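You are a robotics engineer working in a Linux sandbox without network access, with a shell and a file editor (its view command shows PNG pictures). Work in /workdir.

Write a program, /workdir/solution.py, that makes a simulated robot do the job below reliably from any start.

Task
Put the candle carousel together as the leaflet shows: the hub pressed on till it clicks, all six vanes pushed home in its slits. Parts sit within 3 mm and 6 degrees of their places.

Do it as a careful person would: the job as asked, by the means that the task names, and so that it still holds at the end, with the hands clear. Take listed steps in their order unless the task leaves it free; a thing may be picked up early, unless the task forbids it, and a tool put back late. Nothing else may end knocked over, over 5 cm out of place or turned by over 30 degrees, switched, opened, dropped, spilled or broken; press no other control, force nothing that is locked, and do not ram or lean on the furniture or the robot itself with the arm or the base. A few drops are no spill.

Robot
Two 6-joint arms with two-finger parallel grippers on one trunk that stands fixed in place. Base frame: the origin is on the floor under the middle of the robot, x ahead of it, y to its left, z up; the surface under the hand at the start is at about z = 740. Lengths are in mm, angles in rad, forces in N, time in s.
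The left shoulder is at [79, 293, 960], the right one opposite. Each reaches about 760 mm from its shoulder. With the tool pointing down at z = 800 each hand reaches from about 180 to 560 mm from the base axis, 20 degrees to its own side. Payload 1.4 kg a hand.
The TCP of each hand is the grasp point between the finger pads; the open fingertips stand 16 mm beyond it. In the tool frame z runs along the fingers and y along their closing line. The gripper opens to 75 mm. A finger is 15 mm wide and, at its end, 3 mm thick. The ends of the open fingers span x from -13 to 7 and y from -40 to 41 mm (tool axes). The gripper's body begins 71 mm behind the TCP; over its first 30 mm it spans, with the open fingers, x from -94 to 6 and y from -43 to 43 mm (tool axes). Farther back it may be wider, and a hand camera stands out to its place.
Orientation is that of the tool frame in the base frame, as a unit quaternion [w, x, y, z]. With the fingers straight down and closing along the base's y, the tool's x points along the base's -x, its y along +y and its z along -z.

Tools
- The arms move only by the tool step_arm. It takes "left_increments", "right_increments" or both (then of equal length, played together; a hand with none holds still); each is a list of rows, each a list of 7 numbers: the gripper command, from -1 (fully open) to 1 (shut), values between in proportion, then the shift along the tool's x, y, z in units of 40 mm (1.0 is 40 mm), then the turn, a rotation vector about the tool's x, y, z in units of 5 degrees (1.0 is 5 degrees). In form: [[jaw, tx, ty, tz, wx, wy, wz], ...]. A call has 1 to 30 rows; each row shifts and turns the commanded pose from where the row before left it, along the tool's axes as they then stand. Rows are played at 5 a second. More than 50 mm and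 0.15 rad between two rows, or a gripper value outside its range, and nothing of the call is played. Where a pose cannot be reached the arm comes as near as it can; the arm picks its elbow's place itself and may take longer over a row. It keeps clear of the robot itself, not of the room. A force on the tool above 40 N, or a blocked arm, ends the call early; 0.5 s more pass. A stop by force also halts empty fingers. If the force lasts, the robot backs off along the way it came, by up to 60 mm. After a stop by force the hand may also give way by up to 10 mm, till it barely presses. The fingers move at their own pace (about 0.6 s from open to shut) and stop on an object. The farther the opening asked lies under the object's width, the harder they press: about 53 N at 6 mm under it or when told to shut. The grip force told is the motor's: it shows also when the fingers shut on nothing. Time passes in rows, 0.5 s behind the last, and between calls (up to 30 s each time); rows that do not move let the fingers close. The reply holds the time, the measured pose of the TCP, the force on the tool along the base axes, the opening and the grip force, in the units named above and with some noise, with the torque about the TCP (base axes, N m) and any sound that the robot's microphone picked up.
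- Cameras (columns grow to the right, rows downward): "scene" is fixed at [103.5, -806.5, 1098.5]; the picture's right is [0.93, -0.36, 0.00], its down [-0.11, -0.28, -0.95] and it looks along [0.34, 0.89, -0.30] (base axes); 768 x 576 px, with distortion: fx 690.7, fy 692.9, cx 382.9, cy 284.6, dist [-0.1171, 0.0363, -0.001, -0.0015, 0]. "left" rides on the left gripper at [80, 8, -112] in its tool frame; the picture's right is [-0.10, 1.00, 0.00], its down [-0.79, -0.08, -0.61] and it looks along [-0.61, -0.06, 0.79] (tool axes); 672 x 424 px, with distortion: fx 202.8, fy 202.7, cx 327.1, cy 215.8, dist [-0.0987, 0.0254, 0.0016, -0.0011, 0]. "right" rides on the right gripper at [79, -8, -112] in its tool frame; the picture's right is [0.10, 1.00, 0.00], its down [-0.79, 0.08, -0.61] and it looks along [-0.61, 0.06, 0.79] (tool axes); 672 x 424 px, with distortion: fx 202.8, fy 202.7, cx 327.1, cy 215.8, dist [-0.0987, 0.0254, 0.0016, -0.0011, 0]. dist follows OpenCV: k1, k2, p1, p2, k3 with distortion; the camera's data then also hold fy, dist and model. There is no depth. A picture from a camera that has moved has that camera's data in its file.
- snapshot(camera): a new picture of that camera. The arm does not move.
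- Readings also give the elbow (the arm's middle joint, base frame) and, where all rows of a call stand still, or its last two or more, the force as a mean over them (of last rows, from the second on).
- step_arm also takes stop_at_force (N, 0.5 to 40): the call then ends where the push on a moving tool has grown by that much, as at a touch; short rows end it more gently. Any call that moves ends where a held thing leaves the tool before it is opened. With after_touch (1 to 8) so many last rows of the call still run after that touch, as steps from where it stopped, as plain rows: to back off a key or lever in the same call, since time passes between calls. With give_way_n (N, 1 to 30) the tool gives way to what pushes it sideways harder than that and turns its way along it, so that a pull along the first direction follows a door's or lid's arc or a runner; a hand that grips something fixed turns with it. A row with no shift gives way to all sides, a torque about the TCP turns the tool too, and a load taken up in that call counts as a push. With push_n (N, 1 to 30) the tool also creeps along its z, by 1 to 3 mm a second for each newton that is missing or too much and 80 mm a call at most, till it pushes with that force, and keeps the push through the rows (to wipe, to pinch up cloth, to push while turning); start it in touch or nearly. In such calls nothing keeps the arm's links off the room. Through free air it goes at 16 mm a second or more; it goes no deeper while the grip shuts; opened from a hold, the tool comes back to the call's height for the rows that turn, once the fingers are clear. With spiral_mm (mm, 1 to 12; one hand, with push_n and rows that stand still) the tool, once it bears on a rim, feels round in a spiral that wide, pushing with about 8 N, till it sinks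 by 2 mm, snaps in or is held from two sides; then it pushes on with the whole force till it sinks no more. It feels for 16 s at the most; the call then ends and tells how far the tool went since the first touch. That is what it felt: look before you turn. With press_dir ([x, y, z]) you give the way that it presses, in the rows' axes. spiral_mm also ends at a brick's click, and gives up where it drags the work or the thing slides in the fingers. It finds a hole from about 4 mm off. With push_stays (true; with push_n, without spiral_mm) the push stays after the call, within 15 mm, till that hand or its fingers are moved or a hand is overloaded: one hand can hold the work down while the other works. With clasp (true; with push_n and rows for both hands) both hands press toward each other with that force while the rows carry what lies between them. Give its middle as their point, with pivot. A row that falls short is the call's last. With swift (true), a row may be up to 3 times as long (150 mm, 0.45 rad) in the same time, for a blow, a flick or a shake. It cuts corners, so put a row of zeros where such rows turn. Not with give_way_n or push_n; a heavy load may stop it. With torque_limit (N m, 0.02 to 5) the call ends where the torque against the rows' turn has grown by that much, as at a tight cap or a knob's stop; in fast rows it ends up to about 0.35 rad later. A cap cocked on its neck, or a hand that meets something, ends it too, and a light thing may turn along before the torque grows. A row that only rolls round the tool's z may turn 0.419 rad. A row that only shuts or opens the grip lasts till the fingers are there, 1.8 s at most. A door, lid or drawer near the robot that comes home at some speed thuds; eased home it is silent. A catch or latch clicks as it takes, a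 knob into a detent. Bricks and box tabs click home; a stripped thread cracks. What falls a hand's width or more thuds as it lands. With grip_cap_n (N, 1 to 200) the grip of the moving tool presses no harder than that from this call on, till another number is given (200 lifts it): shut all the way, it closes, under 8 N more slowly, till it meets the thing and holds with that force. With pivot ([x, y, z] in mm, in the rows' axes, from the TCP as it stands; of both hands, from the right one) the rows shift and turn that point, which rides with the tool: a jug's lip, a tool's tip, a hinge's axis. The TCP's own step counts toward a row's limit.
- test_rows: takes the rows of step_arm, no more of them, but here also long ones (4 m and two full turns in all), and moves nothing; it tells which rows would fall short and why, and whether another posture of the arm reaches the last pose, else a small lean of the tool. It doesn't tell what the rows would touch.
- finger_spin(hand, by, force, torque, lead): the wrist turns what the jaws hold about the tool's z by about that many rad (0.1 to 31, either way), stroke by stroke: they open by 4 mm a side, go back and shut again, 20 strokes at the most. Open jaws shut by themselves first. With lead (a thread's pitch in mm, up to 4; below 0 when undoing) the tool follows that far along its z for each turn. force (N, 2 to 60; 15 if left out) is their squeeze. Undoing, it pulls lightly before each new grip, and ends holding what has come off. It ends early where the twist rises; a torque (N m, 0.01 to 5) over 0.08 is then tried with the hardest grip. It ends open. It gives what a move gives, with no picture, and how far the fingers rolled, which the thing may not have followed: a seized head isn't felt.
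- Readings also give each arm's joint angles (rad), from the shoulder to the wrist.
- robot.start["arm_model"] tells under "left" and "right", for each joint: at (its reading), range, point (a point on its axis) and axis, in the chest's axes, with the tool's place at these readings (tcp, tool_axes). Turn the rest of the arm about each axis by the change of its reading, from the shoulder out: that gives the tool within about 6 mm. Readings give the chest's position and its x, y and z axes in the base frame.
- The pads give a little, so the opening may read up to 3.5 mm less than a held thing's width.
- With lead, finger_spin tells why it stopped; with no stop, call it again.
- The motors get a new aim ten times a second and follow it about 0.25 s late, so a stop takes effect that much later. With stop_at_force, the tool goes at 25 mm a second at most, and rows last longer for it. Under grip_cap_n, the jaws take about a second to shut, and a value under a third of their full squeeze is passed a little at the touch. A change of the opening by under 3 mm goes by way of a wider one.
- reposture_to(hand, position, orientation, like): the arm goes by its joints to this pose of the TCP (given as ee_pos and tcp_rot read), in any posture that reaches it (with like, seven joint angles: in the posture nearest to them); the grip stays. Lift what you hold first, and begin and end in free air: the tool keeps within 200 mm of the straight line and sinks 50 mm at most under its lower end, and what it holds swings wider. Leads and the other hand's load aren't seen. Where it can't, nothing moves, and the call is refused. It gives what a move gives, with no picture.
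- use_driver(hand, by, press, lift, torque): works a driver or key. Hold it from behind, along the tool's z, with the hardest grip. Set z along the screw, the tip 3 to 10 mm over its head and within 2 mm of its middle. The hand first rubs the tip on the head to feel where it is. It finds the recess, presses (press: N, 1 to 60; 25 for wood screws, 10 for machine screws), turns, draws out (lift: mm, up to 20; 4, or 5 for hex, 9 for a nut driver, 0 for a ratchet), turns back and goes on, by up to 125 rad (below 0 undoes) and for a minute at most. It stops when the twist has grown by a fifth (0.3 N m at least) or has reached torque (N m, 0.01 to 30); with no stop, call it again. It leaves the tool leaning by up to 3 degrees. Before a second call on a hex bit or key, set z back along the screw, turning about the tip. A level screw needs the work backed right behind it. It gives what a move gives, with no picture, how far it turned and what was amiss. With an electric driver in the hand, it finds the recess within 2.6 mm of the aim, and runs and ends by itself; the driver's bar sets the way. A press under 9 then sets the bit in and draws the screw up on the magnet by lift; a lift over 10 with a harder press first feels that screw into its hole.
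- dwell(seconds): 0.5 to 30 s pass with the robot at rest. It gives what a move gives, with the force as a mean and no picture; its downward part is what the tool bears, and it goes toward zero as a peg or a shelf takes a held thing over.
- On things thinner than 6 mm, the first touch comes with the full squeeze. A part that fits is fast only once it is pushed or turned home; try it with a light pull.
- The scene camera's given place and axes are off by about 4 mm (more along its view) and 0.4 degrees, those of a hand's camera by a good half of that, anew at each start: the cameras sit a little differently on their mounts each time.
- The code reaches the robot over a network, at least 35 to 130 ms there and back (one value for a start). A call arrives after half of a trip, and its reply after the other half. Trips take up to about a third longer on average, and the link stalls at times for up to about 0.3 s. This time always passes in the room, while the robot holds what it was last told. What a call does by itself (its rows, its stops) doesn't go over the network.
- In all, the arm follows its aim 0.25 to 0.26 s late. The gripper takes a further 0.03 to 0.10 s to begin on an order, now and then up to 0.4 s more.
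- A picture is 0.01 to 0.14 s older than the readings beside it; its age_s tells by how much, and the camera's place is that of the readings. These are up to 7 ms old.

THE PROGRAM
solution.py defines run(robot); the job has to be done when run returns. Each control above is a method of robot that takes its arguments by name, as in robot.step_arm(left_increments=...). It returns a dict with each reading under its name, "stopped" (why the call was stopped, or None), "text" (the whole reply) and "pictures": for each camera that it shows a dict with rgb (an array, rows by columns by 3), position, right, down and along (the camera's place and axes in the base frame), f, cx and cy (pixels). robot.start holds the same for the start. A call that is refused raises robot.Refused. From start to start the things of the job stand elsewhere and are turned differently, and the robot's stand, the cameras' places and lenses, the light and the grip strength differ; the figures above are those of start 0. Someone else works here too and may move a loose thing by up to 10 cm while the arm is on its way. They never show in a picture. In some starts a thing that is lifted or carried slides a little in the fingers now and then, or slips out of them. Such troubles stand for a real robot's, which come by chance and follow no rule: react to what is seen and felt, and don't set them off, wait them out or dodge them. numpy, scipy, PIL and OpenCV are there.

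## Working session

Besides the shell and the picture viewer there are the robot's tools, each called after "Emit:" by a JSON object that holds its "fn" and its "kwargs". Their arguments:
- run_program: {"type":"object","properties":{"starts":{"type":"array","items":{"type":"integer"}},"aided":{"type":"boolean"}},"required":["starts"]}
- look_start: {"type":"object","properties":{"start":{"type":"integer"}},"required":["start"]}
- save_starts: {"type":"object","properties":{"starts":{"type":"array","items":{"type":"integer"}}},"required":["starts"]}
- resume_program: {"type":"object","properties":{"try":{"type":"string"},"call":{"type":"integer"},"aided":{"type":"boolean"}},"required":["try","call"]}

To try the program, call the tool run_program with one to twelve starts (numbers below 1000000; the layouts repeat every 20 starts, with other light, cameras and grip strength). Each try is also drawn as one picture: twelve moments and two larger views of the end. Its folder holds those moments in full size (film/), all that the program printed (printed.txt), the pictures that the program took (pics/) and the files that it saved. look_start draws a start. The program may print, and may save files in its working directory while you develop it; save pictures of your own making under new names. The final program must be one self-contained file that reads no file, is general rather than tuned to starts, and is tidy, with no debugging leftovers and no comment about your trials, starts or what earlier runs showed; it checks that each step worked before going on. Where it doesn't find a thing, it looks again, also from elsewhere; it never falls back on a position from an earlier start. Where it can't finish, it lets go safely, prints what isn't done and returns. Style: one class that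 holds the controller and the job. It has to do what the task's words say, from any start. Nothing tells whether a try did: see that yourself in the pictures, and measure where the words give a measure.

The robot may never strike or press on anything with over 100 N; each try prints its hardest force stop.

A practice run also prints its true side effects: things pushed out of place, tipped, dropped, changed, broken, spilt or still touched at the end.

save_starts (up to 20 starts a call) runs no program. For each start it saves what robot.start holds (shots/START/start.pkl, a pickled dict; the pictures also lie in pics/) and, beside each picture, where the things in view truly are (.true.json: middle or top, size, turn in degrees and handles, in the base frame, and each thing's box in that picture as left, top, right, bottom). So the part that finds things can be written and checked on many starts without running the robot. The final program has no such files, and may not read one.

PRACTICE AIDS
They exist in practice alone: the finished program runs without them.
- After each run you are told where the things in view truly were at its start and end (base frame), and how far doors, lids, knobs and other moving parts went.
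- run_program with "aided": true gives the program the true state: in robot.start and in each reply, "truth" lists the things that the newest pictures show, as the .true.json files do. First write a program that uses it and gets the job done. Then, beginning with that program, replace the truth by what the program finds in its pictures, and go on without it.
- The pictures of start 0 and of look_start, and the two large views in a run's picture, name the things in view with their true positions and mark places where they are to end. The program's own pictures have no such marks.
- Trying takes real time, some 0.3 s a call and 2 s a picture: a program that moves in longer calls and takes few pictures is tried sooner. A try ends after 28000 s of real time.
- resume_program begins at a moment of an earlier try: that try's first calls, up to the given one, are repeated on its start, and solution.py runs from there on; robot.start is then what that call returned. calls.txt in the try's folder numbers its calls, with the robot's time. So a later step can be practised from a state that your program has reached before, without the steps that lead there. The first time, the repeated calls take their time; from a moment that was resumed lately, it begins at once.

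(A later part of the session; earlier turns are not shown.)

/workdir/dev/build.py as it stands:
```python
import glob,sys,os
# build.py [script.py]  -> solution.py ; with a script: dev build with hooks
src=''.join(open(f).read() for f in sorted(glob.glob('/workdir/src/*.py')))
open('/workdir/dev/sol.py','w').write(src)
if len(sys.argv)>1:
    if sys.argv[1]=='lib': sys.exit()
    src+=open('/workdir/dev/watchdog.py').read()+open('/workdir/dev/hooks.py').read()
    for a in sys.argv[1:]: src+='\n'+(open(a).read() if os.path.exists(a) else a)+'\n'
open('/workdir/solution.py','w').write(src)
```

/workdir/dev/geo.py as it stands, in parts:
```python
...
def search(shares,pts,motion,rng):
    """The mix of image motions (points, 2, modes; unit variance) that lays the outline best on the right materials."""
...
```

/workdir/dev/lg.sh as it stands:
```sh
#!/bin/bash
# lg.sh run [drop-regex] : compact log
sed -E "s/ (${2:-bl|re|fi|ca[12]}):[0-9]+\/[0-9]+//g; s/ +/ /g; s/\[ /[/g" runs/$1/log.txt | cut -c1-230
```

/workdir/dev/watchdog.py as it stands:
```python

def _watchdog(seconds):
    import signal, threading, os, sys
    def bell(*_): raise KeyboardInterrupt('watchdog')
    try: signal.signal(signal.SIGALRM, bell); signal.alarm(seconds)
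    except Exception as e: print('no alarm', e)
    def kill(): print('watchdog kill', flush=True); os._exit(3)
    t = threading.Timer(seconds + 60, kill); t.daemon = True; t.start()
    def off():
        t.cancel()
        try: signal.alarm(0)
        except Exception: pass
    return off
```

Emit:
{"fn": "run_program", "kwargs": {"starts": [124,125,126,127,128,129,130,131,132,133,134,135], "aided": true}}

```text
start 124: the program ran to its end; ended at 1286 s after 787 calls; force stops 0; side effects: none; picture: runs/018_start124/film.png
truly, at the start (base frame, mm): carousel base middle [442.0, 80.0, 758.0], turned -90.0 degrees; tree spindle middle [428.0, 332.0, 834.0], turned -96.0 degrees; carousel arch middle [503.0, 285.0, 824.0], turned -96.0 degrees; finial middle [319.0, 248.0, 773.0], turned -96.0 degrees; small candle middle [330.0, 362.0, 780.0], turned -96.0 degrees; small candle middle [325.0, 306.0, 780.0], turned -96.0 degrees; carousel vane middle [363.0, -82.0, 762.0], turned -98.0 degrees; carousel vane middle [343.0, -188.0, 762.0], turned -101.0 degrees; carousel vane middle [425.0, -92.0, 762.0], turned -100.0 degrees; carousel vane middle [409.0, -199.0, 762.0], turned -97.0 degrees; carousel vane middle [487.0, -103.0, 762.0], turned -102.0 degrees; carousel vane middle [471.0, -209.0, 762.0], turned -99.0 degrees; slotted hub middle [404.0, 244.0, 774.0], turned -96.0 degrees; carousel parts block middle [409.0, 294.0, 751.0], turned -96.0 degrees; vane rest middle [416.0, -148.0, 750.0], turned -100.0 degrees; candle carousel leaflet middle [756.0, 108.0, 873.0], turned -96.0 degrees
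truly, at the end (base frame, mm): carousel base middle [442.0, 80.0, 758.0], turned -89.0 degrees; tree spindle middle [442.0, 80.0, 835.0], turned 138.0 degrees; carousel arch middle [442.0, 80.0, 824.0], turned 91.0 degrees; finial middle [442.0, 79.0, 946.0], turned -117.0 degrees; small candle middle [379.0, 79.0, 794.0], turned 145.0 degrees; small candle middle [506.0, 81.0, 794.0], turned -143.0 degrees; carousel vane middle [391.0, 64.0, 919.0], turned -164.0 degrees; carousel vane middle [493.0, 95.0, 919.0], turned 16.0 degrees; carousel vane middle [404.0, 116.0, 920.0], turned 136.0 degrees; carousel vane middle [481.0, 43.0, 919.0], turned -44.0 degrees; carousel vane middle [454.0, 131.0, 920.0], turned 76.0 degrees; carousel vane middle [430.0, 28.0, 919.0], turned -104.0 degrees; slotted hub middle [442.0, 80.0, 923.0], turned 138.0 degrees; carousel parts block middle [409.0, 294.0, 751.0], turned -96.0 degrees; vane rest middle [416.0, -147.0, 750.0], turned -100.0 degrees
Looking again: the right hand cannot reach that far.
The carousel is together.
calls 787 sim 1286.2 real 2549

start 125: the program ran to its end; ended at 1246 s after 810 calls; force stops 0; side effects: none; picture: runs/018_start125/film.png
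truly, at the start (base frame, mm): carousel base middle [398.0, 73.0, 758.0], turned -129.0 degrees; tree spindle middle [442.0, 361.0, 834.0], turned -79.0 degrees; carousel arch middle [528.0, 337.0, 824.0], turned -79.0 degrees; finial middle [361.0, 249.0, 773.0], turned -79.0 degrees; small candle middle [340.0, 363.0, 780.0], turned -79.0 degrees; small candle middle [350.0, 306.0, 780.0], turned -79.0 degrees; carousel vane middle [468.0, -126.0, 762.0], turned -97.0 degrees; carousel vane middle [449.0, -232.0, 762.0], turned -100.0 degrees; carousel vane middle [530.0, -136.0, 762.0], turned -99.0 degrees; carousel vane middle [515.0, -243.0, 762.0], turned -96.0 degrees; carousel vane middle [592.0, -145.0, 762.0], turned -101.0 degrees; carousel vane middle [577.0, -252.0, 762.0], turned -98.0 degrees; slotted hub middle [444.0, 270.0, 774.0], turned -79.0 degrees; carousel parts block middle [434.0, 319.0, 751.0], turned -79.0 degrees; vane rest middle [521.0, -191.0, 750.0], turned -99.0 degrees
truly, at the end (base frame, mm): carousel base middle [398.0, 73.0, 758.0], turned -129.0 degrees; tree spindle middle [398.0, 73.0, 835.0], turned -163.0 degrees; carousel arch middle [398.0, 73.0, 824.0], turned 51.0 degrees; finial middle [398.0, 73.0, 946.0], turned -121.0 degrees; small candle middle [348.0, 113.0, 794.0], turned -124.0 degrees; small candle middle [449.0, 32.0, 794.0], turned -58.0 degrees; carousel vane middle [346.0, 58.0, 919.0], turned -165.0 degrees; carousel vane middle [449.0, 87.0, 920.0], turned 15.0 degrees; carousel vane middle [360.0, 110.0, 919.0], turned 135.0 degrees; carousel vane middle [435.0, 35.0, 919.0], turned -45.0 degrees; carousel vane middle [411.0, 124.0, 919.0], turned 75.0 degrees; carousel vane middle [384.0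, 21.0, 919.0], turned -105.0 degrees; slotted hub middle [398.0, 73.0, 923.0], turned -163.0 degrees; carousel parts block middle [434.0, 319.0, 751.0], turned -79.0 degrees; vane rest middle [522.0, -191.0, 750.0], turned -99.0 degrees
The carousel is together.
calls 810 sim 1246.0 real 2532

start 126: the program ran to its end; ended at 1161 s after 735 calls; force stops 0; side effects: none; picture: runs/018_start126/film.png
truly, at the start (base frame, mm): carousel base middle [426.0, 52.0, 758.0], turned -85.0 degrees; tree spindle middle [464.0, 325.0, 834.0], turned -81.0 degrees; carousel arch middle [549.0, 299.0, 824.0], turned -81.0 degrees; finial middle [380.0, 215.0, 773.0], turned -81.0 degrees; small candle middle [362.0, 329.0, 780.0], turned -81.0 degrees; small candle middle [371.0, 273.0, 780.0], turned -81.0 degrees; carousel vane middle [382.0, -140.0, 762.0], turned -95.0 degrees; carousel vane middle [367.0, -247.0, 762.0], turned -98.0 degrees; carousel vane middle [444.0, -147.0, 762.0], turned -97.0 degrees; carousel vane middle [433.0, -255.0, 762.0], turned -94.0 degrees; carousel vane middle [506.0, -155.0, 762.0], turned -99.0 degrees; carousel vane middle [496.0, -262.0, 762.0], turned -96.0 degrees; slotted hub middle [463.0, 234.0, 774.0], turned -81.0 degrees; carousel parts block middle [455.0, 284.0, 751.0], turned -81.0 degrees; vane rest middle [437.0, -203.0, 750.0], turned -97.0 degrees
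truly, at the end (base frame, mm): carousel base middle [426.0, 52.0, 758.0], turned -85.0 degrees; tree spindle middle [426.0, 53.0, 835.0], turned -170.0 degrees; carousel arch middle [426.0, 53.0, 824.0], turned -85.0 degrees; finial middle [425.0, 53.0, 946.0], turned -112.0 degrees; small candle middle [363.0, 46.0, 794.0], turned -84.0 degrees; small candle middle [490.0, 58.0, 794.0], turned -144.0 degrees; carousel vane middle [373.0, 46.0, 919.0], turned -173.0 degrees; carousel vane middle [478.0, 61.0, 919.0], turned 7.0 degrees; carousel vane middle [392.0, 95.0, 919.0], turned 127.0 degrees; carousel vane middle [458.0, 11.0, 920.0], turned -53.0 degrees; carousel vane middle [445.0, 103.0, 919.0], turned 67.0 degrees; carousel vane middle [406.0, 4.0, 920.0], turned -113.0 degrees; slotted hub middle [425.0, 53.0, 923.0], turned -170.0 degrees; carousel parts block middle [455.0, 284.0, 751.0], turned -81.0 degrees; vane rest middle [439.0, -203.0, 750.0], turned -97.0 degrees
Looking again: test drop.
The carousel is together.
calls 735 sim 1161.2 real 2362

start 127: the program ran to its end; ended at 1237 s after 778 calls; force stops 0; side effects: none; picture: runs/018_start127/film.png
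truly, at the start (base frame, mm): carousel base middle [445.0, 57.0, 758.0], turned -100.0 degrees; tree spindle middle [466.0, 341.0, 834.0], turned -76.0 degrees; carousel arch middle [553.0, 322.0, 824.0], turned -76.0 degrees; finial middle [391.0, 225.0, 773.0], turned -76.0 degrees; small candle middle [364.0, 337.0, 780.0], turned -76.0 degrees; small candle middle [377.0, 282.0, 780.0], turned -76.0 degrees; carousel vane middle [360.0, -199.0, 762.0], turned -58.0 degrees; carousel vane middle [412.0, -294.0, 762.0], turned -61.0 degrees; carousel vane middle [414.0, -168.0, 762.0], turned -60.0 degrees; carousel vane middle [470.0, -260.0, 762.0], turned -57.0 degrees; carousel vane middle [468.0, -136.0, 762.0], turned -62.0 degrees; carousel vane middle [524.0, -228.0, 762.0], turned -59.0 degrees; slotted hub middle [472.0, 250.0, 774.0], turned -76.0 degrees; vane rest middle [442.0, -216.0, 750.0], turned -60.0 degrees; carousel parts block middle [461.0, 299.0, 751.0], turned -76.0 degrees
truly, at the end (base frame, mm): carousel base middle [445.0, 57.0, 758.0], turned -100.0 degrees; tree spindle middle [445.0, 57.0, 835.0], turned -168.0 degrees; carousel arch middle [444.0, 57.0, 824.0], turned -100.0 degrees; finial middle [445.0, 56.0, 946.0], turned -91.0 degrees; small candle middle [382.0, 68.0, 794.0], turned -99.0 degrees; small candle middle [508.0, 47.0, 794.0], turned -146.0 degrees; carousel vane middle [392.0, 46.0, 919.0], turned -170.0 degrees; carousel vane middle [497.0, 66.0, 920.0], turned 10.0 degrees; carousel vane middle [410.0, 97.0, 919.0], turned 130.0 degrees; carousel vane middle [479.0, 16.0, 919.0], turned -50.0 degrees; carousel vane middle [462.0, 106.0, 920.0], turned 70.0 degrees; carousel vane middle [427.0, 6.0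, 919.0], turned -110.0 degrees; slotted hub middle [445.0, 56.0, 923.0], turned -168.0 degrees; carousel parts block middle [461.0, 299.0, 751.0], turned -76.0 degrees; vane rest middle [442.0, -216.0, 750.0], turned -60.0 degrees
Looking again: the hub is not where it was.
The carousel is together.
calls 778 sim 1237.3 real 2533

start 128: the program ran to its end; ended at 1082 s after 633 calls; force stops 0; side effects: none; picture: runs/018_start128/film.png
truly, at the start (base frame, mm): carousel base middle [402.0, 20.0, 758.0], turned -102.0 degrees; tree spindle middle [434.0, 331.0, 834.0], turned -70.0 degrees; carousel arch middle [522.0, 321.0, 824.0], turned -70.0 degrees; finial middle [371.0, 208.0, 773.0], turned -70.0 degrees; small candle middle [333.0, 317.0, 780.0], turned -70.0 degrees; small candle middle [352.0, 263.0, 780.0], turned -70.0 degrees; carousel vane middle [391.0, -172.0, 762.0], turned -110.0 degrees; carousel vane middle [348.0, -272.0, 762.0], turned -113.0 degrees; carousel vane middle [449.0, -196.0, 762.0], turned -112.0 degrees; carousel vane middle [410.0, -297.0, 762.0], turned -109.0 degrees; carousel vane middle [507.0, -219.0, 762.0], turned -114.0 degrees; carousel vane middle [468.0, -320.0, 762.0], turned -111.0 degrees; slotted hub middle [450.0, 242.0, 774.0], turned -70.0 degrees; carousel parts block middle [433.0, 289.0, 751.0], turned -70.0 degrees; vane rest middle [428.0, -248.0, 750.0], turned -112.0 degrees; candle carousel leaflet middle [735.0, -2.0, 873.0], turned -83.0 degrees
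truly, at the end (base frame, mm): carousel base middle [402.0, 20.0, 758.0], turned -102.0 degrees; tree spindle middle [402.0, 20.0, 835.0], turned -168.0 degrees; carousel arch middle [402.0, 20.0, 824.0], turned -102.0 degrees; finial middle [402.0, 19.0, 946.0], turned -93.0 degrees; small candle middle [340.0, 34.0, 794.0], turned -67.0 degrees; small candle middle [465.0, 6.0, 794.0], turned -143.0 degrees; carousel vane middle [349.0, 10.0, 919.0], turned -170.0 degrees; carousel vane middle [454.0, 30.0, 920.0], turned 10.0 degrees; carousel vane middle [367.0, 60.0, 920.0], turned 130.0 degrees; carousel vane middle [437.0, -20.0, 919.0], turned -50.0 degrees; carousel vane middle [419.0, 70.0, 920.0], turned 70.0 degrees; carousel vane middle [385.0, -30.0, 919.0], turned -110.0 degrees; slotted hub middle [402.0, 20.0, 923.0], turned 132.0 degrees; carousel parts block middle [433.0, 289.0, 751.0], turned -70.0 degrees; vane rest middle [428.0, -248.0, 750.0], turned -112.0 degrees
Looking again: the hub is not where it was.
The carousel is together.
calls 633 sim 1082.0 real 2181

start 129: the program ran to its end; ended at 1196 s after 663 calls; force stops 0; side effects: none; picture: runs/018_start129/film.png
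truly, at the start (base frame, mm): carousel base middle [391.0, 34.0, 758.0], turned -100.0 degrees; tree spindle middle [404.0, 350.0, 834.0], turned -57.0 degrees; carousel arch middle [493.0, 361.0, 824.0], turned -57.0 degrees; finial middle [372.0, 216.0, 773.0], turned -57.0 degrees; small candle middle [309.0, 312.0, 780.0], turned -57.0 degrees; small candle middle [340.0, 265.0, 780.0], turned -57.0 degrees; carousel vane middle [407.0, -181.0, 762.0], turned -95.0 degrees; carousel vane middle [391.0, -288.0, 762.0], turned -98.0 degrees; carousel vane middle [469.0, -189.0, 762.0], turned -97.0 degrees; carousel vane middle [457.0, -297.0, 762.0], turned -94.0 degrees; carousel vane middle [531.0, -197.0, 762.0], turned -99.0 degrees; carousel vane middle [519.0, -305.0, 762.0], turned -96.0 degrees; slotted hub middle [441.0, 267.0, 774.0], turned -57.0 degrees; carousel parts block middle [413.0, 309.0, 751.0], turned -57.0 degrees; vane rest middle [462.0, -245.0, 750.0], turned -97.0 degrees
truly, at the end (base frame, mm): carousel base middle [391.0, 34.0, 758.0], turned -100.0 degrees; tree spindle middle [391.0, 34.0, 835.0], turned -169.0 degrees; carousel arch middle [391.0, 34.0, 824.0], turned -100.0 degrees; finial middle [390.0, 34.0, 946.0], turned -79.0 degrees; small candle middle [328.0, 45.0, 794.0], turned -44.0 degrees; small candle middle [454.0, 23.0, 794.0], turned -121.0 degrees; carousel vane middle [338.0, 25.0, 919.0], turned -171.0 degrees; carousel vane middle [443.0, 43.0, 920.0], turned 9.0 degrees; carousel vane middle [357.0, 75.0, 919.0], turned 129.0 degrees; carousel vane middle [424.0, -7.0, 919.0], turned -51.0 degrees; carousel vane middle [409.0, 84.0, 920.0], turned 69.0 degrees; carousel vane middle [372.0, -16.0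, 919.0], turned -111.0 degrees; slotted hub middle [391.0, 34.0, 923.0], turned 71.0 degrees; carousel parts block middle [413.0, 309.0, 751.0], turned -57.0 degrees; vane rest middle [462.0, -245.0, 750.0], turned -97.0 degrees
Looking again: the left arm was stopped: stopped in row 13 (left hand): the held thing left the tool; the commanded pose is now the measured one.
Looking again: test drop.
The carousel is together.
calls 663 sim 1195.7 real 2424

start 130: the program ran to its end; ended at 1164 s after 748 calls; force stops 0; side effects: none; picture: runs/018_start130/film.png
truly, at the start (base frame, mm): carousel base middle [464.0, 46.0, 758.0], turned -80.0 degrees; tree spindle middle [517.0, 333.0, 834.0], turned -106.0 degrees; carousel arch middle [583.0, 273.0, 824.0], turned -106.0 degrees; finial middle [395.0, 269.0, 773.0], turned -106.0 degrees; small candle middle [426.0, 379.0, 780.0], turned -106.0 degrees; small candle middle [410.0, 325.0, 780.0], turned -106.0 degrees; carousel vane middle [306.0, -152.0, 762.0], turned -104.0 degrees; carousel vane middle [275.0, -256.0, 762.0], turned -107.0 degrees; carousel vane middle [367.0, -169.0, 762.0], turned -106.0 degrees; carousel vane middle [340.0, -274.0, 762.0], turned -103.0 degrees; carousel vane middle [427.0, -186.0, 762.0], turned -108.0 degrees; carousel vane middle [400.0, -291.0, 762.0], turned -105.0 degrees; slotted hub middle [478.0, 250.0, 774.0], turned -106.0 degrees; vane rest middle [351.0, -223.0, 750.0], turned -106.0 degrees; carousel parts block middle [491.0, 299.0, 751.0], turned -106.0 degrees; candle carousel leaflet middle [706.0, -81.0, 873.0], turned -90.0 degrees
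truly, at the end (base frame, mm): carousel base middle [464.0, 46.0, 758.0], turned -80.0 degrees; tree spindle middle [464.0, 46.0, 835.0], turned -171.0 degrees; carousel arch middle [464.0, 46.0, 824.0], turned -80.0 degrees; finial middle [465.0, 46.0, 946.0], turned -139.0 degrees; small candle middle [401.0, 34.0, 794.0], turned 176.0 degrees; small candle middle [527.0, 57.0, 794.0], turned 166.0 degrees; carousel vane middle [412.0, 40.0, 920.0], turned -174.0 degrees; carousel vane middle [518.0, 52.0, 919.0], turned 6.0 degrees; carousel vane middle [433.0, 88.0, 920.0], turned 126.0 degrees; carousel vane middle [496.0, 3.0, 919.0], turned -54.0 degrees; carousel vane middle [486.0, 95.0, 919.0], turned 66.0 degrees; carousel vane middle [444.0, -3.0, 920.0], turned -114.0 degrees; slotted hub middle [465.0, 46.0, 923.0], turned 128.0 degrees; vane rest middle [353.0, -224.0, 750.0], turned -106.0 degrees; carousel parts block middle [491.0, 299.0, 751.0], turned -106.0 degrees
The carousel is together.
calls 748 sim 1164.3 real 2284

start 131: the program ran to its end; ended at 1043 s after 637 calls; force stops 0; side effects: none; picture: runs/018_start131/film.png
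truly, at the start (base frame, mm): carousel base middle [384.0, 45.0, 758.0], turned -92.0 degrees; tree spindle middle [454.0, 332.0, 834.0], turned -124.0 degrees; carousel arch middle [498.0, 255.0, 824.0], turned -124.0 degrees; finial middle [318.0, 309.0, 773.0], turned -124.0 degrees; small candle middle [382.0, 405.0, 780.0], turned -124.0 degrees; small candle middle [350.0, 357.0, 780.0], turned -124.0 degrees; carousel vane middle [326.0, -173.0, 762.0], turned -103.0 degrees; carousel vane middle [295.0, -277.0, 762.0], turned -106.0 degrees; carousel vane middle [386.0, -189.0, 762.0], turned -105.0 degrees; carousel vane middle [360.0, -294.0, 762.0], turned -102.0 degrees; carousel vane middle [446.0, -205.0, 762.0], turned -107.0 degrees; carousel vane middle [420.0, -310.0, 762.0], turned -104.0 degrees; slotted hub middle [392.0, 266.0, 774.0], turned -124.0 degrees; vane rest middle [371.0, -244.0, 750.0], turned -105.0 degrees; carousel parts block middle [419.0, 308.0, 751.0], turned -124.0 degrees
truly, at the end (base frame, mm): carousel base middle [384.0, 44.0, 758.0], turned -91.0 degrees; tree spindle middle [384.0, 44.0, 835.0], turned 132.0 degrees; carousel arch middle [384.0, 44.0, 824.0], turned 89.0 degrees; finial middle [383.0, 43.0, 946.0], turned -154.0 degrees; small candle middle [321.0, 46.0, 794.0], turned -151.0 degrees; small candle middle [448.0, 43.0, 794.0], turned 74.0 degrees; carousel vane middle [331.0, 34.0, 919.0], turned -170.0 degrees; carousel vane middle [436.0, 53.0, 920.0], turned 10.0 degrees; carousel vane middle [349.0, 85.0, 919.0], turned 129.0 degrees; carousel vane middle [418.0, 3.0, 920.0], turned -50.0 degrees; carousel vane middle [401.0, 94.0, 920.0], turned 70.0 degrees; carousel vane middle [366.0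, -6.0, 919.0], turned -110.0 degrees; slotted hub middle [383.0, 44.0, 923.0], turned 132.0 degrees; vane rest middle [372.0, -244.0, 750.0], turned -105.0 degrees; carousel parts block middle [419.0, 308.0, 751.0], turned -124.0 degrees
The carousel is together.
calls 637 sim 1042.9 real 2186

start 132: the program ran to its end; ended at 1142 s after 711 calls; force stops 0; side effects: none; picture: runs/018_start132/film.png
truly, at the start (base frame, mm): carousel base middle [435.0, 67.0, 758.0], turned -94.0 degrees; tree spindle middle [423.0, 350.0, 834.0], turned -116.0 degrees; carousel arch middle [477.0, 278.0, 824.0], turned -116.0 degrees; finial middle [292.0, 309.0, 773.0], turned -116.0 degrees; small candle middle [343.0, 412.0, 780.0], turned -116.0 degrees; small candle middle [317.0, 361.0, 780.0], turned -116.0 degrees; carousel vane middle [353.0, -216.0, 762.0], turned -59.0 degrees; carousel vane middle [404.0, -311.0, 762.0], turned -62.0 degrees; carousel vane middle [408.0, -186.0, 762.0], turned -61.0 degrees; carousel vane middle [462.0, -279.0, 762.0], turned -58.0 degrees; carousel vane middle [463.0, -155.0, 762.0], turned -63.0 degrees; carousel vane middle [517.0, -248.0, 762.0], turned -60.0 degrees; slotted hub middle [370.0, 276.0, 774.0], turned -116.0 degrees; carousel parts block middle [392.0, 321.0, 751.0], turned -116.0 degrees; vane rest middle [436.0, -235.0, 750.0], turned -61.0 degrees
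truly, at the end (base frame, mm): carousel base middle [436.0, 68.0, 758.0], turned -94.0 degrees; tree spindle middle [435.0, 68.0, 835.0], turned 129.0 degrees; carousel arch middle [436.0, 67.0, 824.0], turned 86.0 degrees; finial middle [435.0, 67.0, 946.0], turned -112.0 degrees; small candle middle [372.0, 72.0, 794.0], turned 156.0 degrees; small candle middle [499.0, 63.0, 794.0], turned 71.0 degrees; carousel vane middle [381.0, 61.0, 919.0], turned -174.0 degrees; carousel vane middle [488.0, 74.0, 920.0], turned 6.0 degrees; carousel vane middle [403.0, 110.0, 919.0], turned 126.0 degrees; carousel vane middle [467.0, 25.0, 920.0], turned -54.0 degrees; carousel vane middle [456.0, 116.0, 920.0], turned 66.0 degrees; carousel vane middle [414.0, 19.0, 919.0], turned -114.0 degrees; slotted hub middle [435.0, 68.0, 923.0], turned 128.0 degrees; carousel parts block middle [392.0, 321.0, 751.0], turned -116.0 degrees; vane rest middle [436.0, -235.0, 750.0], turned -61.0 degrees
The carousel is together.
calls 711 sim 1142.1 real 2364

start 133: the program ran to its end; ended at 1222 s after 784 calls; force stops 0; side effects: none; picture: runs/018_start133/film.png
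truly, at the start (base frame, mm): carousel base middle [432.0, 20.0, 758.0], turned -77.0 degrees; tree spindle middle [502.0, 273.0, 834.0], turned -92.0 degrees; carousel arch middle [581.0, 231.0, 824.0], turned -92.0 degrees; finial middle [399.0, 182.0, 773.0], turned -92.0 degrees; small candle middle [403.0, 296.0, 780.0], turned -92.0 degrees; small candle middle [401.0, 239.0, 780.0], turned -92.0 degrees; carousel vane middle [475.0, -169.0, 762.0], turned -123.0 degrees; carousel vane middle [412.0, -257.0, 762.0], turned -126.0 degrees; carousel vane middle [527.0, -205.0, 762.0], turned -125.0 degrees; carousel vane middle [467.0, -295.0, 762.0], turned -122.0 degrees; carousel vane middle [578.0, -241.0, 762.0], turned -127.0 degrees; carousel vane middle [519.0, -331.0, 762.0], turned -124.0 degrees; slotted hub middle [484.0, 184.0, 774.0], turned -92.0 degrees; carousel parts block middle [486.0, 234.0, 751.0], turned -92.0 degrees; vane rest middle [495.0, -252.0, 750.0], turned -125.0 degrees
truly, at the end (base frame, mm): carousel base middle [432.0, 20.0, 758.0], turned -77.0 degrees; tree spindle middle [432.0, 20.0, 835.0], turned -178.0 degrees; carousel arch middle [432.0, 20.0, 824.0], turned -77.0 degrees; finial middle [432.0, 20.0, 946.0], turned -120.0 degrees; small candle middle [370.0, 6.0, 794.0], turned -122.0 degrees; small candle middle [495.0, 34.0, 794.0], turned 147.0 degrees; carousel vane middle [379.0, 20.0, 919.0], turned 179.0 degrees; carousel vane middle [486.0, 20.0, 919.0], turned -1.0 degrees; carousel vane middle [406.0, 67.0, 919.0], turned 119.0 degrees; carousel vane middle [459.0, -26.0, 919.0], turned -61.0 degrees; carousel vane middle [459.0, 66.0, 920.0], turned 59.0 degrees; carousel vane middle [406.0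, -26.0, 919.0], turned -121.0 degrees; slotted hub middle [432.0, 20.0, 923.0], turned -178.0 degrees; carousel parts block middle [485.0, 235.0, 751.0], turned -91.0 degrees; vane rest middle [495.0, -252.0, 750.0], turned -125.0 degrees
Looking again: the right arm was stopped: out of reach.
The carousel is together.
calls 784 sim 1221.9 real 2391

start 134: the program ran to its end; ended at 1204 s after 775 calls; force stops 0; side effects: none; picture: runs/018_start134/film.png
truly, at the start (base frame, mm): carousel base middle [435.0, 61.0, 758.0], turned -88.0 degrees; tree spindle middle [471.0, 337.0, 834.0], turned -111.0 degrees; carousel arch middle [532.0, 271.0, 824.0], turned -111.0 degrees; finial middle [344.0, 284.0, 773.0], turned -111.0 degrees; small candle middle [384.0, 391.0, 780.0], turned -111.0 degrees; small candle middle [364.0, 338.0, 780.0], turned -111.0 degrees; carousel vane middle [436.0, -133.0, 762.0], turned -78.0 degrees; carousel vane middle [454.0, -240.0, 762.0], turned -81.0 degrees; carousel vane middle [498.0, -122.0, 762.0], turned -80.0 degrees; carousel vane middle [519.0, -227.0, 762.0], turned -77.0 degrees; carousel vane middle [559.0, -110.0, 762.0], turned -82.0 degrees; carousel vane middle [581.0, -216.0, 762.0], turned -79.0 degrees; slotted hub middle [425.0, 258.0, 774.0], turned -111.0 degrees; carousel parts block middle [443.0, 305.0, 751.0], turned -111.0 degrees; vane rest middle [508.0, -177.0, 750.0], turned -80.0 degrees
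truly, at the end (base frame, mm): carousel base middle [435.0, 60.0, 758.0], turned -88.0 degrees; tree spindle middle [435.0, 60.0, 835.0], turned 133.0 degrees; carousel arch middle [435.0, 61.0, 824.0], turned 92.0 degrees; finial middle [435.0, 60.0, 946.0], turned -136.0 degrees; small candle middle [371.0, 58.0, 794.0], turned 151.0 degrees; small candle middle [499.0, 63.0, 794.0], turned 102.0 degrees; carousel vane middle [382.0, 51.0, 919.0], turned -171.0 degrees; carousel vane middle [487.0, 70.0, 919.0], turned 10.0 degrees; carousel vane middle [400.0, 101.0, 919.0], turned 129.0 degrees; carousel vane middle [469.0, 20.0, 919.0], turned -50.0 degrees; carousel vane middle [452.0, 111.0, 919.0], turned 70.0 degrees; carousel vane middle [417.0, 10.0, 919.0], turned -110.0 degrees; slotted hub middle [435.0, 60.0, 923.0], turned 132.0 degrees; carousel parts block middle [443.0, 305.0, 751.0], turned -111.0 degrees; vane rest middle [509.0, -177.0, 750.0], turned -80.0 degrees
The carousel is together.
calls 775 sim 1203.9 real 2458

start 135: the program ran to its end; ended at 1089 s after 682 calls; force stops 0; side effects: none; picture: runs/018_start135/film.png
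truly, at the start (base frame, mm): carousel base middle [428.0, 36.0, 758.0], turned -102.0 degrees; tree spindle middle [447.0, 294.0, 834.0], turned -98.0 degrees; carousel arch middle [521.0, 244.0, 824.0], turned -98.0 degrees; finial middle [336.0, 213.0, 773.0], turned -98.0 degrees; small candle middle [351.0, 327.0, 780.0], turned -98.0 degrees; small candle middle [343.0, 271.0, 780.0], turned -98.0 degrees; carousel vane middle [341.0, -150.0, 762.0], turned -107.0 degrees; carousel vane middle [303.0, -251.0, 762.0], turned -110.0 degrees; carousel vane middle [400.0, -170.0, 762.0], turned -109.0 degrees; carousel vane middle [366.0, -273.0, 762.0], turned -106.0 degrees; carousel vane middle [459.0, -191.0, 762.0], turned -111.0 degrees; carousel vane middle [425.0, -294.0, 762.0], turned -108.0 degrees; slotted hub middle [421.0, 207.0, 774.0], turned -98.0 degrees; carousel parts block middle [427.0, 256.0, 751.0], turned -98.0 degrees; vane rest middle [381.0, -224.0, 750.0], turned -109.0 degrees
truly, at the end (base frame, mm): carousel base middle [428.0, 36.0, 758.0], turned -102.0 degrees; tree spindle middle [428.0, 36.0, 835.0], turned 131.0 degrees; carousel arch middle [428.0, 36.0, 824.0], turned 78.0 degrees; finial middle [336.0, 213.0, 773.0], turned -98.0 degrees; small candle middle [366.0, 48.0, 794.0], turned 140.0 degrees; small candle middle [491.0, 23.0, 794.0], turned -152.0 degrees; carousel vane middle [375.0, 28.0, 919.0], turned -172.0 degrees; carousel vane middle [481.0, 45.0, 919.0], turned 8.0 degrees; carousel vane middle [394.0, 78.0, 919.0], turned 128.0 degrees; carousel vane middle [463.0, -4.0, 921.0], turned -48.0 degrees; carousel vane middle [447.0, 86.0, 919.0], turned 68.0 degrees; carousel vane middle [410.0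, -58.0, 770.0], turned -100.0 degrees; slotted hub middle [428.0, 36.0, 923.0], turned 131.0 degrees; vane rest middle [382.0, -224.0, 750.0], turned -109.0 degrees; carousel parts block middle [427.0, 256.0, 751.0], turned -98.0 degrees
Looking again: test drop.
Looking again: the vane 6 is not where it was.
Looking again: the vane 6 is not where it was.
Looking again: the vane 6 is not where it was.
Looking again: the vane 6 is not where it was.
Looking again: the vane 6 is not where it was.
Not done: vane 1, vane 2, vane 3, vane 4, vane 5, vane 6, finial.
calls 682 sim 1088.6 real 2267
```

```bash
cd /workdir; for r in runs/018_*; do echo "== $r"; grep "TROUBLE\|find_part\|NOTE" $r/log.txt | grep -v "heard: \(snap\|click\)" | cut -c1-230 | head -24; done
```

```text
== runs/018_start124
[348 t565]   TROUBLE the right hand cannot reach that far
== runs/018_start125
== runs/018_start126
[545 t827]   TROUBLE test drop
[547 t830]   find_part vane 6 True [ 497.3 -217.6  748.5    0.2   -1.5  -97.3] 6s
== runs/018_start127
[241 t374]   TROUBLE the hub is not where it was
[244 t381]   find_part hub True [414.4 314.3 759.9   0.   -2.8 154.7] 8s
== runs/018_start128
[201 t333]   TROUBLE the hub is not where it was
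[204 t339]   find_part hub True [465.9 335.7 760.1  -0.9  -1.    2.2] 6s
== runs/018_start129
[198 t345]    NOTE stopped in row 13 (left hand): the held thing left the tool; the commanded pose is now the measured one []
[198 t349]   TROUBLE the left arm was stopped: stopped in row 13 (left hand): the held thing left the tool; the commanded pose is now the measured one
[203 t363]   find_part hub True [500.1  87.4 738.5  -1.7  -0.6  25. ] 19s
[484 t859]    NOTE  ['heard: thud, thud']
[485 t863]   TROUBLE test drop
[487 t865]   find_part vane 6 True [ 348.5  -98.3  738.3    1.2    0.8 -104.7] 7s
== runs/018_start130
== runs/018_start131
== runs/018_start132
== runs/018_start133
[393 t597]    NOTE  ['right hand out of reach, approached as far as the arm can: row 1 (row 1: the arm would meet the other arm; short by 7.0 mm and 0.035 rad)']
[393 t598]   TROUBLE the right arm was stopped: out of reach
== runs/018_start134
== runs/018_start135
[640 t954]   TROUBLE test drop
[642 t957]   find_part vane 6 True [ 437.2  -66.4  738.9   -3.1   -0.3 -135.1] 3s
[649 t978]   TROUBLE the vane 6 is not where it was
[659 t1007]   TROUBLE the vane 6 is not where it was
[664 t1028]   TROUBLE the vane 6 is not where it was
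[669 t1050]   TROUBLE the vane 6 is not where it was
[674 t1070]   TROUBLE the vane 6 is not where it was
```

View /workdir/runs/018_start124/film.png

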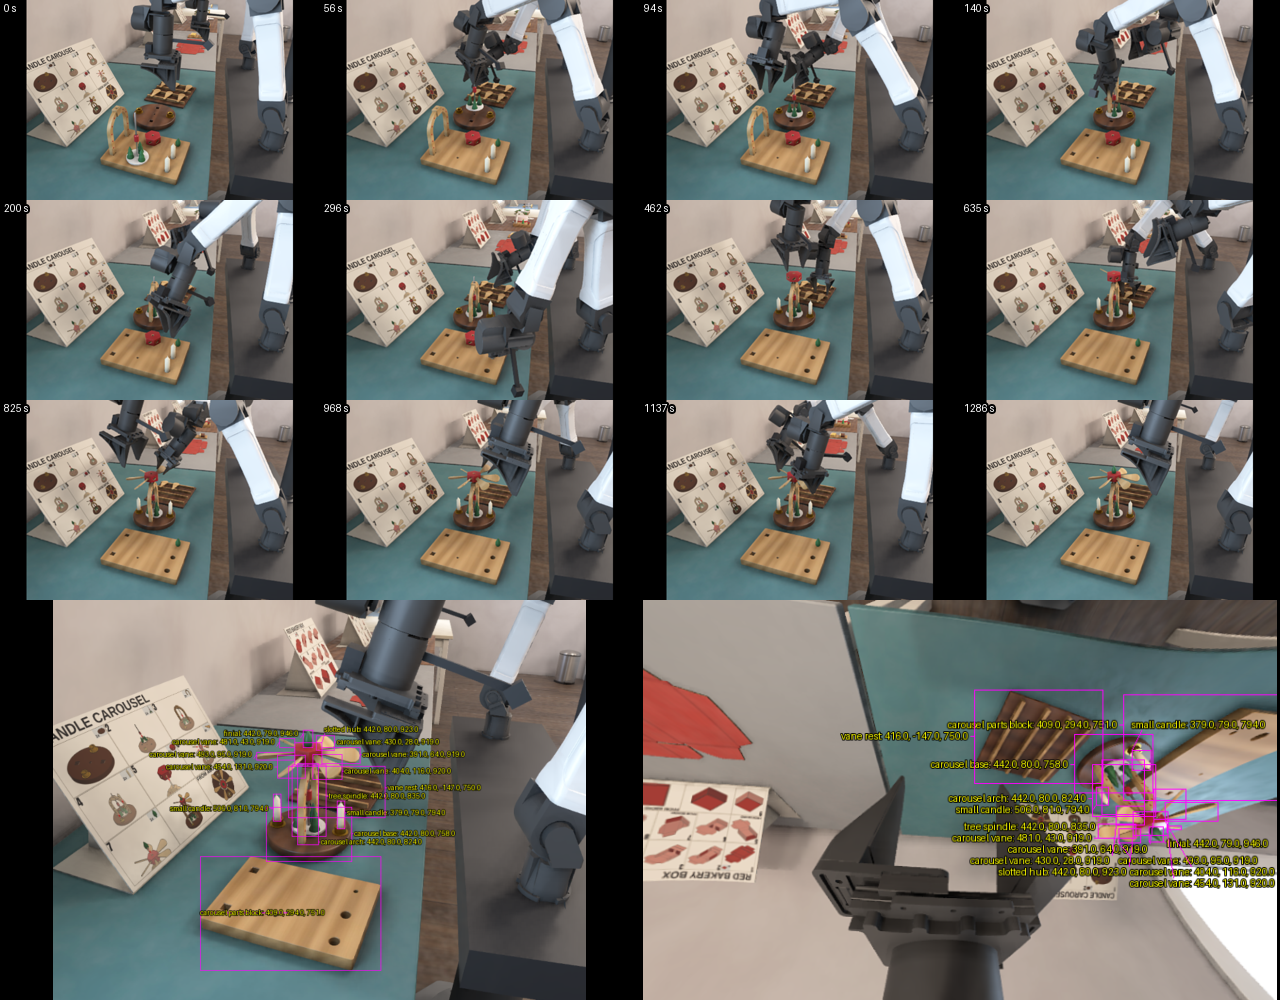

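```bash
cd /workdir; for r in runs/018_*; do echo "== $r"; python3 - $r <<'E'
import sys,re
cur='';out=[];n=0
for l in open(sys.argv[1]+'/log.txt'):
    m=re.search(r'===== (\w+) ?(\w*) ?(\d?)',l)
    if m:
        if cur.startswith(('pl','fi')): out.append(f'{cur}:{n}')
        elif cur.startswith(('sq','re','in')): out.append(cur)
        cur=m.group(1)[:2]+(m.group(2)[:2]+m.group(3) if m.group(2)!='real' else ''); n=0
    if '  watch' in l: n+=1
    if 'NOTDONE' in l and 'vane' not in l: out.append('ND')
print(' '.join(o for o in out if not o.endswith(':0') and not(o.startswith('pl') and o.endswith(':1'))))
E
grep "  after" $r/log.txt | tail -1 | cut -c1-230; done
```

```text
== runs/018_start124
re plva1:2 re fiva1:1 fiva2:2 fiva3:1 fiva4:1 plva5:2 fiva5:1 fiva6:1 sqva1 sqva2 sqva2 sqva3 in
[732 t1176]   after hub[443.0, 80.0, 923.0] -164:r53.2/29 -104:r52.4/29 -44:r53.1/29 16:r53.5/30 76:r53.4/29 136:r53.8/29 ['1:1.0', '2:0.7', '3:1.0', '4:0.6', '5:0.9', '6:0.6']
== runs/018_start125
re plar:4 plhu:2 fiva1:1 fiva2:1 fiva3:1 fiva4:1 fiva5:1 fiva6:1 sqva1 sqva2 sqva3 in
[751 t1138]   after hub[398.0, 74.0, 923.0] -165:r54.1/30 -105:r53.9/29 -45:r53.7/29 15:r52.9/29 75:r52.6/30 135:r53.0/30 ['1:0.9', '2:0.7', '3:0.9', '4:0.6', '5:0.7', '6:0.7']
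== runs/018_start126
re plva1:2 fiva1:2 plva2:2 fiva2:2 fiva3:1 fiva4:1 fiva5:1 re fiva6:1 sqva1 sqva2 sqva3 in
[680 t1056]   after hub[426.0, 52.0, 923.0] -172:r53.5/29 -112:r52.9/29 -52:r52.6/29 8:r52.6/29 68:r53.5/29 127:r53.4/30 ['1:0.6', '2:1.2', '3:0.7', '4:0.8', '5:0.9', '6:0.7']
== runs/018_start127
re plca1:2 re plva1:3 fiva1:2 fiva2:1 fiva3:1 fiva4:1 fiva5:1 plva6:3 fiva6:1 sqva1 sqva2 sqva3 in
[712 t1116]   after hub[444.0, 56.0, 923.0] -170:r53.0/29 -110:r52.8/30 -50:r53.2/30 10:r53.9/29 70:r53.1/29 130:r53.3/29 ['1:0.5', '2:0.9', '3:0.9', '4:0.7', '5:0.9', '6:0.7']
== runs/018_start128
re re fiva1:1 fiva2:1 fiva3:1 fiva4:1 fiva5:1 fiva6:1 sqva1 sqva2 sqva3 in
[577 t971]   after hub[402.0, 20.0, 923.0] -170:r53.9/30 -110:r53.1/29 -50:r52.5/29 10:r53.0/29 70:r52.8/29 130:r53.2/29 ['1:1.1', '2:0.3', '3:0.4', '4:0.8', '5:0.9', '6:0.5']
== runs/018_start129
re re fiva1:1 fiva2:1 plva3:2 fiva3:1 fiva4:1 fiva5:1 re fiva6:1 sqva1 sqva2 sqva3 in
[613 t1092]   after hub[390.0, 34.0, 923.0] -171:r52.8/30 -111:r53.1/29 -51:r53.3/29 9:r53.8/29 69:r53.5/29 129:r52.6/30 ['1:0.5', '2:0.7', '3:0.6', '4:0.9', '5:0.8', '6:0.7']
== runs/018_start130
re plva1:2 fiva1:1 fiva2:1 fiva3:1 fiva4:1 plva5:2 fiva5:1 fiva6:1 sqva1 sqva2 sqva3 in
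[701 t1066]   after hub[465.0, 46.0, 923.0] -174:r53.3/29 -114:r53.3/29 -54:r53.0/30 6:r52.3/30 66:r52.4/29 126:r52.8/29 ['1:0.6', '2:0.8', '3:0.5', '4:0.9', '5:0.8', '6:0.8']
== runs/018_start131
re fiva1:1 fiva2:1 fiva3:1 fiva4:2 fiva5:1 fiva6:2 sqva1 sqva2 sqva3 in
[579 t935]   after hub[383.0, 44.0, 923.0] -170:r53.0/30 -110:r52.8/30 -50:r53.2/29 10:r53.9/29 70:r53.1/29 130:r52.5/30 ['1:0.5', '2:1.0', '3:1.2', '4:0.8', '5:0.9', '6:0.5']
== runs/018_start132
re plar:2 fiva1:2 fiva2:1 fiva3:1 plva4:2 fiva4:1 fiva5:2 fiva6:1 sqva1 sqva2 sqva3 in
[658 t1039]   after hub[435.0, 68.0, 923.0] -174:r54.3/31 -114:r53.3/29 -54:r53.6/29 6:r52.3/29 66:r53.3/29 126:r53.6/30 ['1:1.6', '2:1.2', '3:0.7', '4:0.7', '5:1.1', '6:0.6']
== runs/018_start133
re plva1:2 fiva1:1 plva2:3 re fiva3:1 fiva4:1 fiva5:1 fiva6:2 sqva1 sqva2 sqva3 in
[728 t1113]   after hub[431.0, 20.0, 923.0] -121:r52.8/29 -61:r52.5/29 -1:r53.0/29 59:r53.3/29 119:r54.2/30 179:r53.0/30 ['1:0.8', '2:1.4', '3:0.9', '4:0.6', '5:0.6', '6:0.5']
== runs/018_start134
re plva1:4 fiva1:1 fiva2:2 fiva3:1 fiva4:2 fiva5:1 fiva6:2 sqva1 sqva2 sqva3 in
[718 t1099]   after hub[434.0, 60.0, 923.0] -170:r53.0/30 -110:r52.8/30 -50:r53.2/29 10:r54.1/29 70:r54.1/29 130:r53.9/30 ['1:1.1', '2:1.2', '3:0.7', '4:0.5', '5:0.8', '6:0.9']
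== runs/018_start135
re plar:4 fiva1:1 fiva2:2 fiva3:1 fiva4:2 fiva5:2 re re re re re re
```

```bash
cd /workdir; cat dev/lr.sh; bash dev/lr.sh 018_start135 630 682 | cut -c1-260 | head -60
```

```text
#!/bin/bash
# lr.sh run from to [drop] : log lines in a call range
dev/lg.sh $1 "${4:-bl|re|fi|ca[12]|le|ri|ba|ar|sp}" | awk -v a=$2 -v b=$3 '{split($1,x,"["); if (x[2]+0>=a && x[2]+0<=b) print}' | cut -c1-${W:-170}
[637 t946] look r va6:68/85 | va6 [322.6 62.4 52.6] true[-1.2 2.9 -0.6] tilt1
[640 t954] TROUBLE test drop
[640 t954] ===== recover real 2040
[640 t954] RECOVER ba[428 36 758]-102/0 sp[428 36 835]131/0 ar[428 36 824]78/0 fi[336 213 773]-98/0 ca[366 48 794]140/0 ca[491 23 794]-152/0 va[375 28 919]-172/36r53.6 va
[641 t957] travel left [349.4 210. 1020.1] head -15 lean 18 leeway 0.36
[642 t957] look l hu:53/82 va1:55/80 va2:27/85 va3:24/85 
[642 t957] find_part vane 6 True [437.2 -66.4 738.9 -3.1 -0.3 -135.1] 3s
[642 t957] ===== pick vane 6 real 2049
[648 t978] travel right [562.7 -122. 816.6] head 90 lean 65 leeway 0.41
[649 t978] look r va3:15/78 va4:30/89 va6:53/31 LOST:va6 | va6 [103.1 28.3 1. ] true[-7.4 -26.3 29. ] tilt88
[649 t978] TROUBLE the vane 6 is not where it was
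[649 t978] ===== recover real 2085
[649 t978] RECOVER ba[428 36 758]-102/0 sp[428 36 835]131/0 ar[428 36 824]78/0 fi[336 213 773]-98/0 ca[366 48 794]140/0 ca[491 23 794]-152/0 va[375 28 919]-172/36r53.6 va
[650 t981] travel left [348.9 209.3 1019.7] head -15 lean 18 leeway 0.37
[651 t981] look l hu:51/81 va1:52/82 va2:26/87 va3:24/81 va6:16/79 | va6 [102.9 28.2 0.8] true[-7.2 -26.2 29.2] tilt88
[651 t981] ===== pick vane 6 real 2092
[656 t996] travel right [383.7 -192.3 815.3] head 0 lean 65 leeway 0.16
[657 t996] look r hu:62/80 va1:35/84 va2:27/65 va4:28/90 va5:16/77 LOST:ba | va6 [102.9 28.3 0.8] true[-7.2 -26.4 29.2] tilt88
[658 t1007] travel right [557.9 -92. 796. ] head 75 lean 50 leeway 0.80
[659 t1007] look r hu:27/78 va1:37/77 va6:66/27 LOST:va6 LOST:ba | va6 [102.9 28.3 0.8] true[-7.2 -26.4 29.2] tilt88
[659 t1007] TROUBLE the vane 6 is not where it was
[659 t1007] ===== recover real 2134
[659 t1007] RECOVER ba[428 36 758]-102/0 sp[428 36 835]131/0 ar[428 36 824]78/0 fi[336 213 773]-98/0 ca[366 48 794]140/0 ca[491 23 794]-152/0 va[375 28 919]-172/36r53.6 v
[660 t1011] travel left [348.6 210. 1019.8] head -15 lean 18 leeway 0.37
[661 t1011] look l hu:52/81 va1:46/83 va2:26/88 va3:24/86 va6:16/78 | va6 [102.8 28.3 0.7] true[-7.1 -26.4 29.3] tilt88
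[661 t1011] ===== pick vane 6 real 2140
[663 t1028] travel right [302.1 -49.3 812.8] head 60 lean 65 leeway 0.17
[664 t1028] look r hu:38/81 va1:43/67 va2:38/82 va3:14/85 va6:20/20 LOST:va6 LOST:ba | va6 [102.9 28.3 0.7] true[-7.2 -26.4 29.3] tilt88
[664 t1028] TROUBLE the vane 6 is not where it was
[664 t1028] ===== recover real 2171
[664 t1028] RECOVER ba[428 36 758]-102/0 sp[428 36 835]131/0 ar[428 36 824]78/0 fi[336 213 773]-98/0 ca[366 48 794]140/0 ca[491 23 794]-152/0 va[375 28 919]-172/36r53.6 v
[665 t1032] travel left [349.9 211.3 1019.8] head -15 lean 18 leeway 0.37
[666 t1032] look l hu:53/83 va1:39/87 va2:27/89 va3:25/88 va6:16/78 | va6 [102.8 28.4 0.5] true[-7.1 -26.4 29.5] tilt88
[666 t1032] ===== pick vane 6 real 2178
[668 t1050] travel right [556.1 -91.4 795.7] head 75 lean 50 leeway 0.81
[669 t1050] look r hu:26/81 va1:38/76 va6:60/14 LOST:va6 LOST:ba | va6 [102.9 28.3 0.5] true[-7.2 -26.4 29.5] tilt88
[669 t1050] TROUBLE the vane 6 is not where it was
[669 t1050] ===== recover real 2214
[669 t1050] RECOVER ba[428 36 758]-102/0 sp[428 36 835]131/0 ar[428 36 824]78/0 fi[336 213 773]-98/0 ca[366 48 794]140/0 ca[491 23 794]-152/0 va[375 28 919]-172/36r53.6 v
[670 t1053] travel left [350.1 210.7 1019.4] head -15 lean 18 leeway 0.37
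[671 t1053] look l hu:55/78 va1:50/85 va2:26/88 va3:29/82 va6:16/86 | va6 [103. 28.5 0.4] true[-7.3 -26.6 29.6] tilt88
[671 t1053] ===== pick vane 6 real 2221
[673 t1070] travel right [302.1 -49.2 814.3] head 60 lean 65 leeway 0.17
[674 t1070] look r hu:37/79 va1:42/69 va2:38/79 va3:13/85 va6:22/18 LOST:va6 LOST:ba | va6 [103. 28.5 0.4] true[-7.3 -26.6 29.6] tilt88
[674 t1070] TROUBLE the vane 6 is not where it was
[674 t1070] ===== recover real 2247
[674 t1070] RECOVER ba[428 36 758]-102/0 sp[428 36 835]131/0 ar[428 36 824]78/0 fi[336 213 773]-98/0 ca[366 48 794]140/0 ca[491 23 794]-152/0 va[375 28 919]-172/36r53.6 v
[675 t1074] travel left [350.9 209.3 1020.2] head -15 lean 18 leeway 0.37
[676 t1074] look l hu:48/85 va1:51/84 va2:27/89 va3:27/88 va6:16/79 | va6 [103. 28.6 0.3] true[-7.3 -26.7 29.7] tilt88
[680 t1081] travel left [273.8 340.5 1030. ] head 3 lean 15 leeway 0.23
[682 t1089] travel right [274.2 -339.4 1028.6] head 2 lean 16 leeway 0.23
[682 t1089] ===== end real 2267
```

```bash
cd /workdir; export OMP_NUM_THREADS=1; python3 dev/build.py lib; python3 dev/show.py runs/018_start135 2 3 0 642:vane_6:220:170 649:vane_6:220:170 657:base:220:170 659:vane_6:220:170 664:vane_6:220:170 669:vane_6:220:170
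```

```text
Traceback (most recent call last):
  File "/workdir/dev/show.py", line 31, in <module>
    p=project(pic,apply(c.where(n,pic['camera']),c.forms[n.split()[0]].centre if n not in SIDES else [0,0,0])).astype(int)
                        ~~~~~~~^^^^^^^^^^^^^^^^^
  File "/workdir/dev/sol.py", line 658, in where
    return inv(self.chain(frame)[0]) @ self.chain(name)[0]
                                       ~~~~~~~~~~^^^^^^
  File "/workdir/dev/sol.py", line 648, in chain
    T, effect = self.chain(parent)
                ~~~~~~~~~~^^^^^^^^
  File "/workdir/dev/sol.py", line 647, in chain
    (parent, local), span = self.tree[name], SPAN[name]
                            ~~~~~~~~~^^^^^^
KeyError: 'astray'
```

View /workdir/v/m.png

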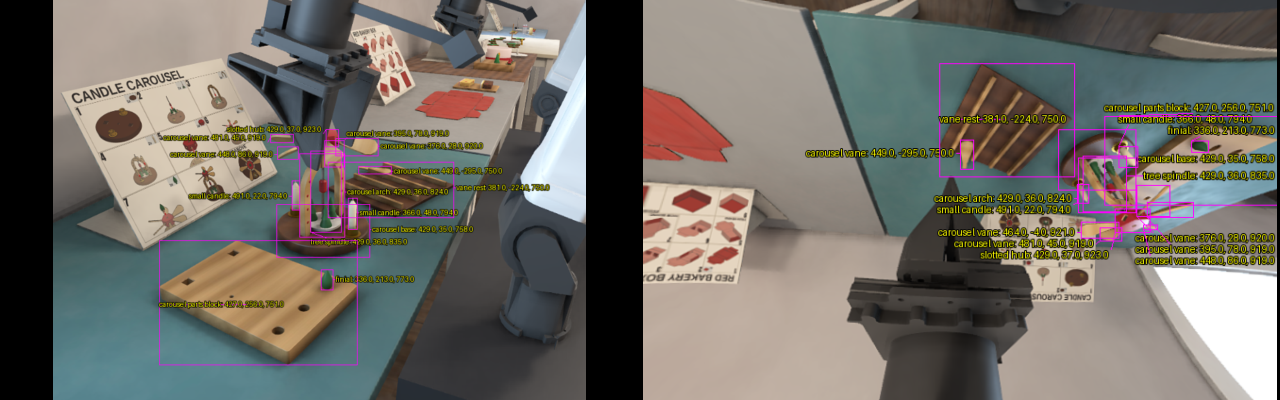

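```bash
cd /workdir; export OMP_NUM_THREADS=1; python3 dev/show.py runs/018_start135 2 3 0 651:vane_6:220:170 649:vane_6:220:170 657:base:220:170 659:vane_6:220:170 664:vane_6:220:170 669:vane_6:220:170 && cp v/m.png v/m135.png
```

```text
(no output)
```

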